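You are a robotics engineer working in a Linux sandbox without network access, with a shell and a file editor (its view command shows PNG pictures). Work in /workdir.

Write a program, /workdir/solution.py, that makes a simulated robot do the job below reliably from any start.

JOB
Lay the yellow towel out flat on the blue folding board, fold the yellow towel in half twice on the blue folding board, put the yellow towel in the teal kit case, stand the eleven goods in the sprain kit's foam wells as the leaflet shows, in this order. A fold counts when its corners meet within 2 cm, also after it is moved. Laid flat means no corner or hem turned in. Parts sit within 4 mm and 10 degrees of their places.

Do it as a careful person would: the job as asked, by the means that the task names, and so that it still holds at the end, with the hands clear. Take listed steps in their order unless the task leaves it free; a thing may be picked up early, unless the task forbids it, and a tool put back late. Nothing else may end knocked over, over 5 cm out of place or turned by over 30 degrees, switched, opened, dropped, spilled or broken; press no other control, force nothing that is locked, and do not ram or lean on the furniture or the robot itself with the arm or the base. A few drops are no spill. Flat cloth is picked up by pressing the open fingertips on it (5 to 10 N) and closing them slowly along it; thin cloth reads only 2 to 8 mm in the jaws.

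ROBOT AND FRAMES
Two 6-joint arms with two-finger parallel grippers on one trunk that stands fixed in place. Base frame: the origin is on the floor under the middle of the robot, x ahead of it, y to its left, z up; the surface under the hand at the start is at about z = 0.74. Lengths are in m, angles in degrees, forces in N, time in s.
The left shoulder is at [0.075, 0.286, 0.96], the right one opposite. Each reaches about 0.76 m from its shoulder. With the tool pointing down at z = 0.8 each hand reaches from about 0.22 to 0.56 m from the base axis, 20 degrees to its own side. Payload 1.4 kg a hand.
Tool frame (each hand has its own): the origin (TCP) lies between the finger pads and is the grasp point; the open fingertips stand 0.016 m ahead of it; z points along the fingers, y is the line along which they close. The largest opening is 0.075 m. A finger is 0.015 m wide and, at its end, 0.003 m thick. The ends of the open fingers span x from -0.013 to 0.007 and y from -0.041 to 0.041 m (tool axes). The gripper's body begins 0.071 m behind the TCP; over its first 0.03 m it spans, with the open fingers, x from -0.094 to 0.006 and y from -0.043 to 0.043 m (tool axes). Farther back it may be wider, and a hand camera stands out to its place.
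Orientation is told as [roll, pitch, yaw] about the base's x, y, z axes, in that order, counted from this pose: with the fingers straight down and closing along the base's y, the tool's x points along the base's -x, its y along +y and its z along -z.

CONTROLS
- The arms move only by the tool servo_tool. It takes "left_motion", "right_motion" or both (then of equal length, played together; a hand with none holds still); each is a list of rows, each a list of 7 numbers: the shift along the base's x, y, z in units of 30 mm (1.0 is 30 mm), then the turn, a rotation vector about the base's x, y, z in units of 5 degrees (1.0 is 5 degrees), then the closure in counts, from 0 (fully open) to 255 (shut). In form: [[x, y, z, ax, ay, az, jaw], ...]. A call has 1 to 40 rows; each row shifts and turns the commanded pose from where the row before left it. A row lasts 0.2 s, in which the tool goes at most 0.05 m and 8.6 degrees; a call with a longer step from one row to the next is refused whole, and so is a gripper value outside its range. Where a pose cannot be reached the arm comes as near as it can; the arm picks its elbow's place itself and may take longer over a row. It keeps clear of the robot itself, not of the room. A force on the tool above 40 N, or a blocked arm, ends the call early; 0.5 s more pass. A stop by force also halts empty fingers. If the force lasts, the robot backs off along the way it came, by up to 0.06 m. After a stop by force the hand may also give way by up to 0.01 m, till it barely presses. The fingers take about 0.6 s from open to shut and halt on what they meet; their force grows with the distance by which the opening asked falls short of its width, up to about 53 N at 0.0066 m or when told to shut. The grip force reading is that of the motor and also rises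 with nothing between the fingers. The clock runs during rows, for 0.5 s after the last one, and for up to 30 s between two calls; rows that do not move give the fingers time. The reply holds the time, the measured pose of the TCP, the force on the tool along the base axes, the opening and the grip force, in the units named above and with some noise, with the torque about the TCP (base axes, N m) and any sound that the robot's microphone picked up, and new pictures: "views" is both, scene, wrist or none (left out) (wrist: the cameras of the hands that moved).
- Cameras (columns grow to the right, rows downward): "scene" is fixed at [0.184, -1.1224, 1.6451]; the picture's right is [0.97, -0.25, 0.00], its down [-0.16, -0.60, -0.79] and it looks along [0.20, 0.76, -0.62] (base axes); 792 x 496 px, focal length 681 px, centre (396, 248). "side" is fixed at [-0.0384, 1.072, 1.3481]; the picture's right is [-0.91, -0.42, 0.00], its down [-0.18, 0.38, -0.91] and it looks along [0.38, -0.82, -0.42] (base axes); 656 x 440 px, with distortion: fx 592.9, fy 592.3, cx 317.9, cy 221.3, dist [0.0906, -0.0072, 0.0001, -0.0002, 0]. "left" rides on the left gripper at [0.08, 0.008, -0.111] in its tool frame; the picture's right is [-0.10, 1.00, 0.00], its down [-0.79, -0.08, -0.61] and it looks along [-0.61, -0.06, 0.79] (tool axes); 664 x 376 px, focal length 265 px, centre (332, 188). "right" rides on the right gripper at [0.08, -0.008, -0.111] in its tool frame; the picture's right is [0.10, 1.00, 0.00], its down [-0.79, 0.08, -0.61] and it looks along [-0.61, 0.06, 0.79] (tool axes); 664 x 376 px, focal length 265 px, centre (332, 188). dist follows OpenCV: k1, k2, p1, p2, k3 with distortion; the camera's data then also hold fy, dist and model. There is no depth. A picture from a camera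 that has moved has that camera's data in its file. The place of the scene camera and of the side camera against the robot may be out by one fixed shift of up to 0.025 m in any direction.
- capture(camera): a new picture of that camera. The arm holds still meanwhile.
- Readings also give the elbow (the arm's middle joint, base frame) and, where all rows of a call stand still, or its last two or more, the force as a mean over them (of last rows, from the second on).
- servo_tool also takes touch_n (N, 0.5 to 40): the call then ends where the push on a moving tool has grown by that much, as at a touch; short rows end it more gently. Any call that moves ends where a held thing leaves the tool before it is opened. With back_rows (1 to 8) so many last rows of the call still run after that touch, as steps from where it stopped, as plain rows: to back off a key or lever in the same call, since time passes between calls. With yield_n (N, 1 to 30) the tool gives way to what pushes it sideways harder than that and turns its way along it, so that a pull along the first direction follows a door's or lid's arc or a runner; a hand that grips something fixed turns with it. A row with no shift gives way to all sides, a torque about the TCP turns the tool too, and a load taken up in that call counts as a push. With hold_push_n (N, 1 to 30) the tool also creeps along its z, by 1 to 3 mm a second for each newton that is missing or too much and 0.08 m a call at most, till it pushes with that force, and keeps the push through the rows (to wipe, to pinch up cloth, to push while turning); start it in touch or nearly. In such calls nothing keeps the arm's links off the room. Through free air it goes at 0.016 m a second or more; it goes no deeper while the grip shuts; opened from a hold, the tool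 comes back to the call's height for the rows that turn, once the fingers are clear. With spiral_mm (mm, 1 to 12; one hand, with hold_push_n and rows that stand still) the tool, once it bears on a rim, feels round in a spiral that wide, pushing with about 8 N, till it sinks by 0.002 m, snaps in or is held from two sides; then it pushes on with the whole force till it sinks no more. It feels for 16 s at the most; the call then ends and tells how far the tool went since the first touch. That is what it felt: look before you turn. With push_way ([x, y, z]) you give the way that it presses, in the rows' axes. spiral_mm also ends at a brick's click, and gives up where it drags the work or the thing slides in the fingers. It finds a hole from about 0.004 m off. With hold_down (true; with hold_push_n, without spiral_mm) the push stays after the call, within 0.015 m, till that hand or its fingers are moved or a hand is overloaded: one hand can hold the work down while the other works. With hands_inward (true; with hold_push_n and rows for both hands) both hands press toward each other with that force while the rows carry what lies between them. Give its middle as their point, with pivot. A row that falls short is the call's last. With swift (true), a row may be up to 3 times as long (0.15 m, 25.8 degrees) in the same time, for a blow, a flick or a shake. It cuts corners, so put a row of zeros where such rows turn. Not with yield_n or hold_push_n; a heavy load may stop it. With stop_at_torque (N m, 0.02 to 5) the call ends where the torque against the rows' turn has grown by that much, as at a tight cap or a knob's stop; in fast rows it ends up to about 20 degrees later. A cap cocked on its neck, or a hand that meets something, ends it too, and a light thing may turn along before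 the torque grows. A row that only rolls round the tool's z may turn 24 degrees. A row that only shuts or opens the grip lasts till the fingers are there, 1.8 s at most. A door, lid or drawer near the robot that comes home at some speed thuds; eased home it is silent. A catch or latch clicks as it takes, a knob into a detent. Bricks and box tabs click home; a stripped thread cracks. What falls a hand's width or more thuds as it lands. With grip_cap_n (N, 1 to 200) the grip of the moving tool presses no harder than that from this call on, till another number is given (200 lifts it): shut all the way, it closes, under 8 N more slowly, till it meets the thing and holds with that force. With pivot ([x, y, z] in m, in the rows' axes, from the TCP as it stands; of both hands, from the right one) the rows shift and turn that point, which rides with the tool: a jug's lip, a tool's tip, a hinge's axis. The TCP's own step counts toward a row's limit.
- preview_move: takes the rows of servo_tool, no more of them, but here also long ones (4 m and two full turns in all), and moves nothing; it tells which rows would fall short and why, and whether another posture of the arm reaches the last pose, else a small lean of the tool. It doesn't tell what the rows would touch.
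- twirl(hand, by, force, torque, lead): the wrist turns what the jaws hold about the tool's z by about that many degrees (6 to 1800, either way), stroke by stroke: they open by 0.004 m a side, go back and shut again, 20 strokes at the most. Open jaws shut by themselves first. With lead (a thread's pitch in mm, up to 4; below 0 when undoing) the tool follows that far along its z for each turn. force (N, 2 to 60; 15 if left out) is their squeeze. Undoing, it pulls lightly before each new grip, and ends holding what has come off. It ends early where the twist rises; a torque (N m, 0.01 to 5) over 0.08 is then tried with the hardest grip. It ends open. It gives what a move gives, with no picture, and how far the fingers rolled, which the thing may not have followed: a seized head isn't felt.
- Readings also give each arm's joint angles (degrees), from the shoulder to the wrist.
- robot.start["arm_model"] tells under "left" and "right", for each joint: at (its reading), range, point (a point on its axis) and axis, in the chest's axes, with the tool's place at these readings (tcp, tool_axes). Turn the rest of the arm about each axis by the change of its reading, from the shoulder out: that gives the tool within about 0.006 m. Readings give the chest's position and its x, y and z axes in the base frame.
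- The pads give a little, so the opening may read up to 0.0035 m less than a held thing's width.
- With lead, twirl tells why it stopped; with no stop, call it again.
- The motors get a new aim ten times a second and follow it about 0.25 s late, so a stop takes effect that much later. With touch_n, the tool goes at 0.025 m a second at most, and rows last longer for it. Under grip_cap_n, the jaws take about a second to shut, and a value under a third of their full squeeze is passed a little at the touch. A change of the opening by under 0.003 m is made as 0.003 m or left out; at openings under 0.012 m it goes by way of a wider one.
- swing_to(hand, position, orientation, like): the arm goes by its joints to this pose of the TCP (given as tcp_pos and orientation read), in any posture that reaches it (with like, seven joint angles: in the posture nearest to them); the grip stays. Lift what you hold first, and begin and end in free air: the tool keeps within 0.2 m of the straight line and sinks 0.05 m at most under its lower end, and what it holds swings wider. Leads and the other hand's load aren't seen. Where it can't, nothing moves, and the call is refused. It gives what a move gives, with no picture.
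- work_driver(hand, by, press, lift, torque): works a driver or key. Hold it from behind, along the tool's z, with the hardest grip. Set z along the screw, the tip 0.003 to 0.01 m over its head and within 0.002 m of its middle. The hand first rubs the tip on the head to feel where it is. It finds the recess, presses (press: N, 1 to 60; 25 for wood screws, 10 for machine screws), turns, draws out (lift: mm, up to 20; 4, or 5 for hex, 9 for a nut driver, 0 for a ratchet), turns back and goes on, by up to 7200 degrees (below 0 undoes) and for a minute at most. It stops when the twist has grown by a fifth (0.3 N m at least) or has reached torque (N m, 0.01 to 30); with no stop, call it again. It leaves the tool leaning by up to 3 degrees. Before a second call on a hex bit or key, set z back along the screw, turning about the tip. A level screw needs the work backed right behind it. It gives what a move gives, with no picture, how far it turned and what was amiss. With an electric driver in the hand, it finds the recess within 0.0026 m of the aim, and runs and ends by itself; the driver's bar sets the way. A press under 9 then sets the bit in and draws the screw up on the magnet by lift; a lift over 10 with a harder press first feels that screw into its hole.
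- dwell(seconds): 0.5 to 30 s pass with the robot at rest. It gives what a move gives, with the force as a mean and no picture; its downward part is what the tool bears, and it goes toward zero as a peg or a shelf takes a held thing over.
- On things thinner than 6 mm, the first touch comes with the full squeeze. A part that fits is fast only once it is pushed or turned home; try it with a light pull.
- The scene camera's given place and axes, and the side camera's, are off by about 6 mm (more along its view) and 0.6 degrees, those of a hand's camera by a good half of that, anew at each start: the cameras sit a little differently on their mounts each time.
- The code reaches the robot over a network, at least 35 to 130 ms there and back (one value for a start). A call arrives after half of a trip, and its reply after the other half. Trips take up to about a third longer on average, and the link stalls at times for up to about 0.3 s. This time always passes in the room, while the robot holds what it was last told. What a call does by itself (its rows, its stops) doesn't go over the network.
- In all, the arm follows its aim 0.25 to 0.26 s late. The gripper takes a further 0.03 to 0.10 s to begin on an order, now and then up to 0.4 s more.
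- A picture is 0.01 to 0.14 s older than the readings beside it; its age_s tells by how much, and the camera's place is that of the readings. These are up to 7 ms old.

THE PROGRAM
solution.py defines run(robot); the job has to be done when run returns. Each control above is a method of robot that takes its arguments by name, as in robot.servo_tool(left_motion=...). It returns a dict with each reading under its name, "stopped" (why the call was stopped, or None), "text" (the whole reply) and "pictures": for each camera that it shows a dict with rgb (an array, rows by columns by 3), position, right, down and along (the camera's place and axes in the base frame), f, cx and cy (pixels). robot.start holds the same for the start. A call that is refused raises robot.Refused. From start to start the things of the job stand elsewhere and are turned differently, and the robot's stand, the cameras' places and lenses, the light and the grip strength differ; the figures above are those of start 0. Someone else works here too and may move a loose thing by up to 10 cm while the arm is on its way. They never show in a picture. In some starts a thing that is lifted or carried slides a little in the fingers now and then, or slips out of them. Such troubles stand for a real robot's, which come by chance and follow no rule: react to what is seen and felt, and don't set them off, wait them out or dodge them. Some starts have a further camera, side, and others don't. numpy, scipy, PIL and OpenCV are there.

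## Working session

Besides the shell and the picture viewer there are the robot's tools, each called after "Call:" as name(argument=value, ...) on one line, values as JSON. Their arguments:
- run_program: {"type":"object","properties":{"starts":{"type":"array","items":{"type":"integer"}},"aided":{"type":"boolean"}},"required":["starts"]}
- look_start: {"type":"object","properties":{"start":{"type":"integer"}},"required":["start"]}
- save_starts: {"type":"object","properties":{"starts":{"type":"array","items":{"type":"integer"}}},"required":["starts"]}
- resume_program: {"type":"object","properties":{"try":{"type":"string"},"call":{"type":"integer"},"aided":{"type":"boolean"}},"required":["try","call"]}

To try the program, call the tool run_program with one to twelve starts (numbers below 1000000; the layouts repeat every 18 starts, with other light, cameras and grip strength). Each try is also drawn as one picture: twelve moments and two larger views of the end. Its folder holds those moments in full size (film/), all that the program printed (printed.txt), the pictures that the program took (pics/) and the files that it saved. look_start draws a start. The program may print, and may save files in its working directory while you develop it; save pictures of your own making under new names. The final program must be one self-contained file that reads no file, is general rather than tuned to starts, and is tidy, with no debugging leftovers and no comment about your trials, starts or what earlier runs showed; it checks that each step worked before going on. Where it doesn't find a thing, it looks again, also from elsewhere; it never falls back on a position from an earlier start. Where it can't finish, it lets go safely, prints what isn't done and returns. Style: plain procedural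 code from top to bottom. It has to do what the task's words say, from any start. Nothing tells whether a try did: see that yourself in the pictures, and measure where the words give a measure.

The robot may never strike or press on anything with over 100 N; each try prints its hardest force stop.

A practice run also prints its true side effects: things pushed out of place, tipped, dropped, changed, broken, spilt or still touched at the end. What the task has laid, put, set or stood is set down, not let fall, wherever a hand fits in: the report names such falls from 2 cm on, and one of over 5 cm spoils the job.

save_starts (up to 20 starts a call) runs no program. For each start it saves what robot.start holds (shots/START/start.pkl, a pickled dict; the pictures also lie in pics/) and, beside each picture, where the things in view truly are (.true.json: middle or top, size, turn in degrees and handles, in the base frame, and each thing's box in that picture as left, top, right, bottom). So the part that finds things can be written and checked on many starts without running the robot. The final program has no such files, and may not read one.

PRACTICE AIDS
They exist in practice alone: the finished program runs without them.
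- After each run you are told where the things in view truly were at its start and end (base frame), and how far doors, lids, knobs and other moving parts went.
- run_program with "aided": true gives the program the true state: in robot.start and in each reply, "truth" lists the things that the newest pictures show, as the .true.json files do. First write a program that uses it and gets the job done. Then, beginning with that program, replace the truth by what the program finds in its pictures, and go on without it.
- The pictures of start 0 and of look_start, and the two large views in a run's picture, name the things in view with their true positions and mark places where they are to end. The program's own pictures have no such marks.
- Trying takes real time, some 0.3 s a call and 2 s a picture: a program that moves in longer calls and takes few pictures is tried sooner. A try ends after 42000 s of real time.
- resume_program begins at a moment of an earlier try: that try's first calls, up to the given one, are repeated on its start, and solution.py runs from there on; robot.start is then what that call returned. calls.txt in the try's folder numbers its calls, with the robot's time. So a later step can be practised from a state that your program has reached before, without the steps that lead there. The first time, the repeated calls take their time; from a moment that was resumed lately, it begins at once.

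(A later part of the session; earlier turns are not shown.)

```bash
cd /workdir; ls; wc -l src/*.py; ls runs 2>/dev/null | head -50
```

```text
__pycache__
brief.py
calls.py
dev.py
devlib.py
fake.py
harness.py
lib.py
maps.py
pics
runs
shots
solution.py
src
start0
tile.py
tmp
viz.py
  250 src/a_core.py
  442 src/b_sight.py
  260 src/c_move.py
  123 src/d_cloth_sight.py
  306 src/e_towel.py
 1381 total
002_start0
003_start0
003_start10
003_start3
003_start8
004_start0
004_start10
004_start3
004_start8
005_start0
005_start1
005_start10
005_start11
005_start2
005_start3
005_start4
005_start5
005_start6
005_start7
005_start8
005_start9
006_start4
007_start4
008_start4
009_start4
010_start0
010_start1
010_start10
010_start11
010_start2
010_start3
010_start4
010_start5
010_start6
010_start7
010_start8
010_start9
```

```bash
cd /workdir; cat src/a_core.py src/c_move.py
```

```text
"""Flatten and fold the towel, put it in the sprain kit's case, and stand the goods in their wells.

Lengths are in metres and angles in radians. A pose is a pair (position, rotation matrix) in the base frame.
"""
from types import SimpleNamespace

import cv2
import numpy as np
from scipy import ndimage
from scipy.optimize import least_squares
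from scipy.spatial.transform import Rotation

DEG = np.pi / 180
UP = np.array([0.0, 0.0, 1.0])
HANDS = ("left", "right")
SIDE = {"left": 1, "right": -1}
OTHER = {"left": "right", "right": "left"}

# The arms and their hands.
SHOULDER_UP = 0.0409
SHOULDER = np.array([0.02, 0.0, 0.0])
UPPER_ARM = np.array([0.0, 0.0, 0.264])
FOREARM = np.array([0.245, 0.0, 0.06])
WRIST = np.array([0.074, 0.0, 0.0])
HAND = np.array([0.1663, 0.0, -0.044])
STRAIGHT = -np.arctan2(FOREARM[0], FOREARM[2])
TOOL_AXES = np.array([[0.0, 0.0, 1.0], [0.0, 1.0, 0.0], [-1.0, 0.0, 0.0]])
POINTING_DOWN = np.diag([-1.0, 1.0, -1.0])
FINGERTIPS = np.array([0.004, 0.0, 0.016])
OPEN = 0.075
JOINT_FRICTION = np.array([0.3, 1.7, 1.05, 1.35, 1.05, 1.15]) * DEG
STIFFNESS = np.array([80, 80, 80, 20, 20, 20])
BEAM_MIDDLE, BEAM_HALF = np.array([0.04, 0.0, 0.82]), np.array([0.122, 0.435, 0.034])
HOME = np.array([0, 15, 0, 72, 0, 0]) * DEG

# The table, the board and the case. The case's x runs from the towel's bay to the foam.
TABLE_Z = 0.74
BOARD_HALF, BOARD_Z = np.array([0.1883, 0.2083]), 0.746
CASE_HALF, RIM_Z, FOAM_Z, FLOOR_Z = np.array([0.168, 0.110]), 0.763, 0.7575, 0.744
BAY_MIDDLE, BAY_HALF = np.array([-0.0625, 0.0]), np.array([0.102, 0.106])
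WELL_PLAY = 0.001

# Half the width (and half the depth, for the box) and the height of each kind of goods.
GOODS = {
    "bandage": (0.021, 0.050),
    "jar": (0.0195, 0.041),
    "can": (0.0175, 0.090),
    "roll": (0.021, 0.025),
    "box": (0.011, 0.055),
    "vial": (0.008, 0.052),
}
BOX_HALF = np.array([0.020, 0.011])

# The leaflet's plan, in its order: which kind goes where in the case.
WELLS = [
    ("bandage", (0.135, 0.0795)), ("bandage", (0.135, 0.0265)),
    ("jar", (0.135, -0.0787)), ("can", (0.135, -0.0265)),
    ("roll", (0.076, 0.0795)), ("roll", (0.076, 0.0265)),
    ("box", (0.076, -0.0177)),
    ("vial", (0.0911, -0.0568)), ("vial", (0.0911, -0.0878)),
    ("vial", (0.0611, -0.0568)), ("vial", (0.0611, -0.0878)),
]

S = SimpleNamespace()


class Stuck(Exception):
    """A step cannot be finished."""


# ---------------------------------------------------------------------------------------------- geometry

def rotation(axis, angle):
    """Rotation matrices about the x, y or z axis."""
    i, j = (axis + 1) % 3, (axis + 2) % 3
    m = np.zeros(np.shape(angle) + (3, 3))
    m[..., axis, axis] = 1
    m[..., i, i] = m[..., j, j] = np.cos(angle)
    m[..., j, i] = np.sin(angle)
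    m[..., i, j] = -m[..., j, i]
    return m


def rot_x(a):
    return rotation(0, a)


def rot_y(a):
    return rotation(1, a)


def rot_z(a):
    return rotation(2, a)


def turned(axes, v):
    return (axes @ np.asarray(v, float)[..., None])[..., 0]


def stack(*parts):
    return np.stack(np.broadcast_arrays(*parts), -1)


def combinations(*options):
    return [grid.ravel() for grid in np.meshgrid(*options, indexing="ij")]


def turn_of(vector):
    return cv2.Rodrigues(np.asarray(vector, float))[0]


def vector_of(turn):
    return Rotation.from_matrix(turn).as_rotvec()


def wrap(a, period=2 * np.pi):
    return (a + period / 2) % period - period / 2


def norm(v):
    return np.linalg.norm(v, axis=-1)


def unit(v):
    return v / (norm(v)[..., None] + 1e-12)


def heading_of(v):
    return np.arctan2(v[..., 1], v[..., 0])


def direction(a):
    return np.stack([np.cos(a), np.sin(a)], -1)


def at_height(xy, z):
    xy = np.asarray(xy, float)[..., :2]
    return np.concatenate([xy, np.broadcast_to(z, xy.shape[:-1])[..., None]], -1)


def from_frame(frame, xy):
    """Points given in a level frame (x, y, yaw), in the base frame."""
    return np.asarray(xy)[..., :2] @ rot_z(frame[2])[:2, :2].T + frame[:2]


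def to_frame(frame, xy):
    return (np.asarray(xy)[..., :2] - frame[:2]) @ rot_z(frame[2])[:2, :2]


def outside_box(xy, half):
    """Signed distance from a centred rectangle or box."""
    d = np.abs(xy) - half
    return norm(np.maximum(d, 0)) + np.minimum(d.max(-1), 0)


def attitude(heading, tilt):
    """Tool axes that close on a level line across `heading`, the fingers leaning that way by `tilt`."""
    return rot_z(heading) @ rot_y(-tilt) @ POINTING_DOWN


def blend(a, b, share):
    return a[0] + (b[0] - a[0]) * share, turn_of(vector_of(b[1] @ a[1].T) * share) @ a[1]


# -------------------------------------------------------------------------------------------- kinematics

def arm_points(hand, q):
    """The elbow, the two wrist joints and the TCP, with the tool's axes, for one set of joint angles or many."""
    swing, pitches = rot_z(q[..., 0]), np.cumsum(q[..., 1:4], -1)
    upper, fore, wrist = (swing @ rot_y(pitches[..., i]) for i in range(3))
    tool = wrist @ rot_z(q[..., 4]) @ rot_x(q[..., 5])
    elbow = S.base[hand] + swing @ SHOULDER + upper @ UPPER_ARM
    joint = elbow + fore @ FOREARM
    centre = joint + wrist @ WRIST
    return elbow, joint, centre, centre + tool @ HAND, tool @ TOOL_AXES


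def forward(hand, q):
    return arm_points(hand, q)[3:]


def inverse(hand, pose):
    """The joint angles for one pose or many; the elbow comes out straight where it is too far."""
    tool = pose[1] @ TOOL_AXES.T
    centre = pose[0] - S.base[hand] - tool @ HAND
    swing = heading_of(centre)
    m = rot_z(-swing) @ tool
    pitch, yaw = np.arctan2(-m[..., 2, 0], m[..., 0, 0]), np.arcsin(np.clip(m[..., 1, 0], -1, 1))
    roll = np.arctan2(-m[..., 1, 2], m[..., 1, 1])
    out = norm(centre[..., :2]) - SHOULDER[0] - WRIST[0] * np.cos(pitch)
    up = centre[..., 2] + WRIST[0] * np.sin(pitch)
    a, b = norm(UPPER_ARM), norm(FOREARM)
    bend = np.arccos(np.clip((out ** 2 + up ** 2 - a ** 2 - b ** 2) / (2 * a * b), -1, 1))
    shoulder = np.arctan2(out, up) - np.arctan2(b * np.sin(bend), a + b * np.cos(bend))
    elbow = bend + STRAIGHT
    return stack(swing, shoulder, elbow, pitch - shoulder - elbow, yaw, roll)


def jacobian(hand, q):
    places = forward(hand, q + np.vstack([np.zeros(6), 1e-6 * np.eye(6)]))[0]
    return (places[1:] - places[0]).T / 1e-6


def joints_for(hand, pose):
    """The motor angles that put the real tool at a pose."""
    part = S.x[PART[hand]]
    q = inverse(hand, (pose[0] - part[SHIFT], pose[1]))
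    return q - joint_errors(part, q, S.play[hand]) - S.slack[hand]


def room_of(hand, q):
    """How far the joints stay from their ends and the elbow from being stretched."""
    low, high = S.limits[hand]
    return np.minimum(np.minimum(q - low, high - q).min(-1), 0.5 * (q[..., 2] - STRAIGHT - 20 * DEG))


def tool_pose(hand):
    return real_pose(hand, S.x[PART[hand]], S.q[hand], S.play[hand], S.slack[hand])


def bearing(hand, xy):
    return heading_of(np.asarray(xy)[..., :2] - S.base[hand][:2])


def opening(hand):
    return S.reply[hand + "_gripper_width"]


def read_pose(reply, hand):
    turn = Rotation.from_euler("xyz", reply[hand + "_orientation"], degrees=True).as_matrix()
    return np.array(reply[hand + "_tcp_pos"]), turn @ POINTING_DOWN


def take_readings(reply):
    S.reply = reply
    S.q = {hand: inverse(hand, read_pose(reply, hand)) for hand in HANDS}


def set_up(robot):
    S.__dict__.clear()
    S.robot, S.base, S.limits, S.play, S.jaw, S.aim, S.friction, S.doubt = robot, {}, {}, {}, {}, {}, {}, {}
    for hand in HANDS:
        model = robot.start["arm_model"][hand]
        S.base[hand] = np.round(robot.start["chest position"], 3) + model["point"][0] + SHOULDER_UP * UP
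        ends = (np.delete(model["range"], 2, 0).T - [0, 0, 90, 0, 90, 0]) * DEG
        S.limits[hand] = np.sort(ends * [-SIDE[hand], 1, 1, 1, SIDE[hand], -SIDE[hand]], 0)
        S.play[hand], S.jaw[hand], S.aim[hand] = np.zeros(6), OPEN, read_pose(robot.start, hand)
        S.friction[hand] = JOINT_FRICTION.copy()
        S.doubt[hand] = np.eye(2) * (0.2 * JOINT_FRICTION[:, None, None]) ** 2
    take_readings(robot.start)


# ------------------------------------------------------------------------------------------------ motion
# The joints stick, so each one is aimed ahead of its goal by its friction. A small filter for each joint
# keeps track of that friction and of where the motors are aimed.

def jaw_count(width):
    return float(np.clip(255 * (1 - width / OPEN), 0, 255))


def rows_for(hand, path, widths):
    """Rows that lead the motors along a path of joint angles, and how far each joint last turns one way."""
    q, friction, rows, run = S.q[hand], S.friction[hand], [], np.zeros(6)
    play = np.clip((inverse(hand, S.aim[hand]) - q) / friction, -1, 1)
    beyond = inverse(hand, S.aim[hand]) - q - play * friction
    for goal, width in zip(path, widths):
        play = np.clip(play + (goal - q) / (0.06 * DEG), -1, 1)
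        run = np.where(run * (goal - q) >= 0, run, 0) + goal - q
        beyond = beyond * (goal == q)
        q, last, S.aim[hand] = goal, S.aim[hand], forward(hand, goal + friction * play + beyond)
        turn = vector_of(S.aim[hand][1] @ last[1].T)
        rows.append([*(S.aim[hand][0] - last[0]) / 0.03, *turn / (5 * DEG), jaw_count(width)])
    return np.array(rows), run


def learn_friction(hand, run, travel):
    aim, ways = inverse(hand, S.aim[hand]), np.sign(run)
    for j in np.flatnonzero(np.abs(run) > 0.3 * DEG):
        change = min(travel[j] / (15 * DEG), 1) + 0.05
        doubt = S.doubt[hand][j] + np.diag([1, 0.2]) * change * (0.2 * JOINT_FRICTION[j]) ** 2
        slope = np.array([1, ways[j]])
        gain = doubt @ slope / (slope @ doubt @ slope + (0.04 * DEG + 0.07 * JOINT_FRICTION[j]) ** 2)
        surprise = aim[j] - S.q[hand][j] - ways[j] * S.friction[hand][j]
        change = np.clip(gain[1] * surprise, -0.15 * JOINT_FRICTION[j], 0.15 * JOINT_FRICTION[j])
        S.friction[hand][j] = np.clip(S.friction[hand][j] + change, 0.5 * JOINT_FRICTION[j], 1.5 * JOINT_FRICTION[j])
        S.doubt[hand][j] = doubt - np.outer(gain, slope @ doubt)
        aim[j] -= gain[0] * surprise
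    S.aim[hand] = forward(hand, aim)


def split_rows(rows):
    """The same motion, with every row that is too long for one step cut into parts."""
    sizes = np.max([np.maximum(norm(r[:, :3]) / 1.6, norm(r[:, 3:6]) / 1.65) for r in rows.values()], 0)
    parts = np.maximum(np.ceil(sizes), 1).astype(int)
    return {hand: np.repeat(r / np.c_[np.tile(parts[:, None], 6), np.ones(len(r))], parts, 0)
            for hand, r in rows.items()}


def send(rows, **options):
    """Play rows for one hand or both; tells whether they ran to their end."""
    rows = split_rows(rows)
    for first in range(0, len(next(iter(rows.values()))), 40):
        motions = {hand + "_motion": r[first:first + 40].tolist() for hand, r in rows.items()}
        take_readings(S.robot.servo_tool(**motions, **options))
        if S.reply["stopped"] or "out of reach" in S.reply["text"]:
            return False
    return True


def follow(paths, widths=None, free=True, **options):
    """Move one hand or both along paths of joint angles, with the openings that go with them."""
    rows, runs, before = {}, {}, S.q
    for hand, path in paths.items():
        width = np.broadcast_to((widths or {}).get(hand, S.jaw[hand]), len(path))
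        rows[hand], runs[hand] = rows_for(hand, path, width)
        S.jaw[hand] = width[-1]
    done = send(rows, **options)
    for hand, run in runs.items():
        S.play[hand] = np.where(np.abs(run) > 0.3 * DEG, np.sign(run), S.play[hand])
        if not done:
            S.aim[hand] = forward(hand, S.q[hand])
        if not done or "hold_push_n" in options:
            S.doubt[hand][:, 0, 0] += (2 * DEG) ** 2
        elif free:
            learn_friction(hand, run, np.abs(S.q[hand] - before[hand]))
    return done


def shares_of(length, stride, ease):
    """How far along a way each row ends; the last rows get shorter when easing out."""
    last = [step for step in (0.002, 0.006, 0.015) if ease and step < stride]
    while sum(last) >= length and last:
        last.pop()
    count = int(np.ceil((length - sum(last)) / stride + 1e-9))
    return np.cumsum([(length - sum(last)) / count + 1e-9] * count + last[::-1]) / (length + 1e-9 * count)


def way_between(hand, a, b):
    """The length of a move, in which turns of the tool and of the joints count as well."""
    turns = np.abs(joints_for(hand, b) - joints_for(hand, a)) * [0.3, 0.4, 0.35, 0.3, 0.3, 0.3]
    return max(norm(b[0] - a[0]), 0.3 * norm(vector_of(b[1] @ a[1].T)), turns.max())


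def glide(plans, stride=0.03, widths=None, **options):
    """Move one hand or both in straight lines through their poses, `stride` at most in each row."""
    now = {hand: tool_pose(hand) for hand in plans}
    paths = {hand: [] for hand in plans}
    legs = list(zip(*plans.values()))
    for poses, leg_stride in zip(legs, np.broadcast_to(stride, len(legs))):
        length = max(way_between(hand, now[hand], pose) for hand, pose in zip(plans, poses))
        for hand, pose in zip(plans, poses):
            shares = shares_of(length, leg_stride, poses is legs[-1])
            paths[hand] += [joints_for(hand, blend(now[hand], pose, share)) for share in shares]
            now[hand] = pose
    return follow(paths, widths, **options)


def swing(poses, widths=None):
    """Move one hand or both through free air, each joint evenly."""
    length = max(way_between(hand, tool_pose(hand), pose) for hand, pose in poses.items())
    shares = shares_of(length, 0.04, True)[:, None]
    return follow({hand: S.q[hand] + (joints_for(hand, pose) - S.q[hand]) * shares
                   for hand, pose in poses.items()}, widths)


def work_jaws(widths, **options):
    """Change the openings row by row while the hands stay where they are."""
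    return follow({hand: [S.q[hand]] * len(widths[hand]) for hand in widths}, widths, **options)


def bear_down(hands, force):
    """Aim the motors so that the hands press straight down on what they touch, without sliding."""
    rows = {}
    for hand in hands:
        give = -force * jacobian(hand, S.q[hand])[2] / STIFFNESS + S.friction[hand] * np.eye(6)[1]
        last, S.aim[hand] = S.aim[hand], forward(hand, S.q[hand] + give)
        step = np.r_[(S.aim[hand][0] - last[0]) / 0.03, vector_of(S.aim[hand][1] @ last[1].T) / (5 * DEG)]
        rows[hand] = np.tile(np.r_[step / 3, jaw_count(S.jaw[hand])], (3, 1))
    send(rows)


def shifted(pose, shift):
    return pose[0] + shift, pose[1]


def look(camera):
    picture = S.robot.capture(camera=camera)["pictures"][camera]
    if camera in HANDS:
        tcp, axes = read_pose(S.reply, camera)
        place, turn = S.mount[camera]
        S.mount[camera] = place + np.clip(axes.T @ (picture["position"] - tcp) - place, -7e-4, 7e-4) / 5, turn
    view = make_view(camera, picture)
    locate(view)
    if camera in HANDS:
        S.slack[camera] = view.slack[:6]
    return view


# ---------------------------------------------------------------------------------------- choosing poses

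def strain_of(hand, q):
    """A cost for postures near the joints' ends or with a stretched elbow."""
    room = room_of(hand, q)
    return np.where(room > 1.5 * DEG, np.maximum(1 - room / (14 * DEG), 0) ** 2, np.inf)


def leaning(heading, toward, tilt):
    """Tool axes that close across `heading`, with the fingers leaning toward another heading."""
    return rot_z(toward) @ rot_y(-tilt) @ rot_z(heading - toward) @ POINTING_DOWN


def hand_corners(hand, width):
    """Points that bound a hand and its camera, in the tool's axes, without the fingertips."""
    finger = np.vstack([(FINGER[:8] + FINGER[4:12]) / 2, FINGER[4:]]) + [0, width / 2, 0]
    camera = S.mount[hand][0] + stack(*combinations(*[(-0.012, 0.012)] * 3))
    return np.vstack([finger, finger * [1, -1, 1], PALM, camera])


def furniture_gap(points):
    """The free distance from points down to the board or the case's rim, and ahead to the leaflet."""
    over_case = outside_box(to_frame(S.x[CASE], points), CASE_HALF) < 0.008
    ahead = S.x[BOARD][0] + BOARD_HALF[0] + 0.02 + 0.35 * (points[..., 2] - TABLE_Z) - points[..., 0]
    return np.minimum(points[..., 2] - np.where(over_case, RIM_Z, BOARD_Z), ahead).min(-1)


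def easiest(hand, tip, axes, cost, width):
    """The easiest of these tool axes for having the fingertips at a point; gives the pose and its cost."""
    places = np.broadcast_to(tip - axes @ FINGERTIPS, axes.shape[:-1])
    q = joints_for(hand, (places, axes))
    cost = cost + 2 * strain_of(hand, q)
    best = np.argsort(cost)[:200]
    corners = places[best, None] + hand_corners(hand, width) @ axes[best].transpose(0, 2, 1)
    cost[best[(furniture_gap(corners) < 0.003) | (body_gap(hand, q[best]) < 0.005)]] = np.inf
    best = best[cost[best].argmin()]
    return (places[best], axes[best]), cost[best]


def pose_for_tip(hand, tip, heading):
    """The easiest pose with the fingertips at a point, closing about across a heading, and its cost."""
    turns, leans, tilts = combinations(np.arange(-90, 91, 10) * DEG, np.array([-25, 0, 25]) * DEG,
                                       np.arange(-45, 88, 3) * DEG)
    axes = leaning(heading + turns, bearing(hand, tip) + leans, tilts)
    return easiest(hand, tip, axes, turns ** 2 + 0.3 * leans ** 2 + 0.7 * (tilts - 10 * DEG) ** 2, 0.03)


def tip_of(hand):
    tcp, axes = tool_pose(hand)
    return tcp + axes @ FINGERTIPS


def heading_now(hand):
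    return heading_of(tool_pose(hand)[1][:, 1]) - np.pi / 2


def sight_error(camera, points):
    """About how far off points on the table come out when seen from a camera's place."""
    sight = camera - points
    steep = np.maximum(sight[..., 2] / norm(sight), 0.05)
    return np.hypot(0.0045 * norm(sight), 0.004 * np.sqrt(1 - steep ** 2)) / steep


def viewpoint(hand, points, lowest, allowed=None):
    """A pose from which a hand's camera sees as many of the points as it can, closely and steeply."""
    middle = (points.min(0) + points.max(0)) / 2
    turns, tilts, distances, columns, rows = combinations(
        np.arange(-90, 91, 22.5) * DEG, np.arange(-24, 66, 8) * DEG, np.geomspace(0.17, 0.6, 9),
        [-0.6, 0, 0.6], [-0.45, -0.2])
    axes = attitude(bearing(hand, middle) + turns, tilts)
    place, turn = camera_mount(hand, S.x)
    cameras = middle - turned(axes @ turn, unit(stack(columns, rows, 1))) * distances[:, None]
    places = cameras - axes @ place
    q = joints_for(hand, (places, axes))
    fit = np.isfinite(strain_of(hand, q)) & (np.minimum(places[:, 2], cameras[:, 2] - 0.02) > lowest)
    fit &= (body_gap(hand, q) > 0.03) & (arm_gap(hand, q) > 0.03) & (allowed(places) if allowed else True)
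    if not fit.any():
        raise Stuck("there is no place to look from")
    axes, places, cameras, q = axes[fit], places[fit], cameras[fit, None], q[fit]
    local = (points - cameras) @ axes @ turn
    uv = S.lens[hand][1] + S.lens[hand][0] * local[..., :2] / np.maximum(local[..., 2:], 1e-3)
    hidden = grow(hand_outline(hand, OPEN), 6).astype(np.float32)
    seen = in_sight(SimpleNamespace(centre=S.lens[hand][1], hidden=hidden), uv) & (uv[..., 1] > 10)
    errors = np.where(seen, np.minimum(sight_error(cameras, points), 0.009), 0.012).mean(1)
    best = (errors / 0.002 + strain_of(hand, q) + 0.15 * np.abs(q - S.q[hand]).max(1)).argmin()
    return places[best], axes[best]


def arm_balls(hand, q):
    """Centres and radii of balls that roughly cover an arm with its hand and camera."""
    elbow, joint, centre, tcp, axes = arm_points(hand, q + S.x[PART[hand]][OFFSET])
    links = [elbow + (joint - elbow) * share for share in (0, 0.25, 0.5, 0.75, 1)] + [centre]
    parts = [(-0.044, 0, -0.115), (-0.044, 0, -0.06), (-0.01, 0, -0.015), S.mount[hand][0]]
    centres = np.stack(links + [tcp + axes @ part for part in parts], -2)
    return centres, np.array([0.05, 0.04, 0.04, 0.04, 0.05, 0.05, 0.045, 0.07, 0.045, 0.02])


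def arm_gap(hand, q, other_q=None):
    """The free distance between an arm in these postures and the other arm."""
    own, radii = arm_balls(hand, q)
    other = arm_balls(OTHER[hand], S.q[OTHER[hand]] if other_q is None else other_q)[0]
    return (norm(own[..., None, :] - other[..., None, :, :]) - radii - radii[:, None]).min((-1, -2))


def body_gap(hand, q):
    """The free distance between a hand in these postures and the robot's beam, post and shoulder."""
    centres, radii = arm_balls(hand, q)
    centres, radii = centres[..., 5:, :], radii[5:]
    shoulder = centres - S.base[hand]
    shoulder[..., 2] = np.maximum(shoulder[..., 2] - 0.05, 0)
    gaps = [outside_box(centres - BEAM_MIDDLE, BEAM_HALF), norm(centres[..., :2]) - 0.05, norm(shoulder) - 0.05]
    return (np.min(gaps, 0) - radii).min(-1)
```

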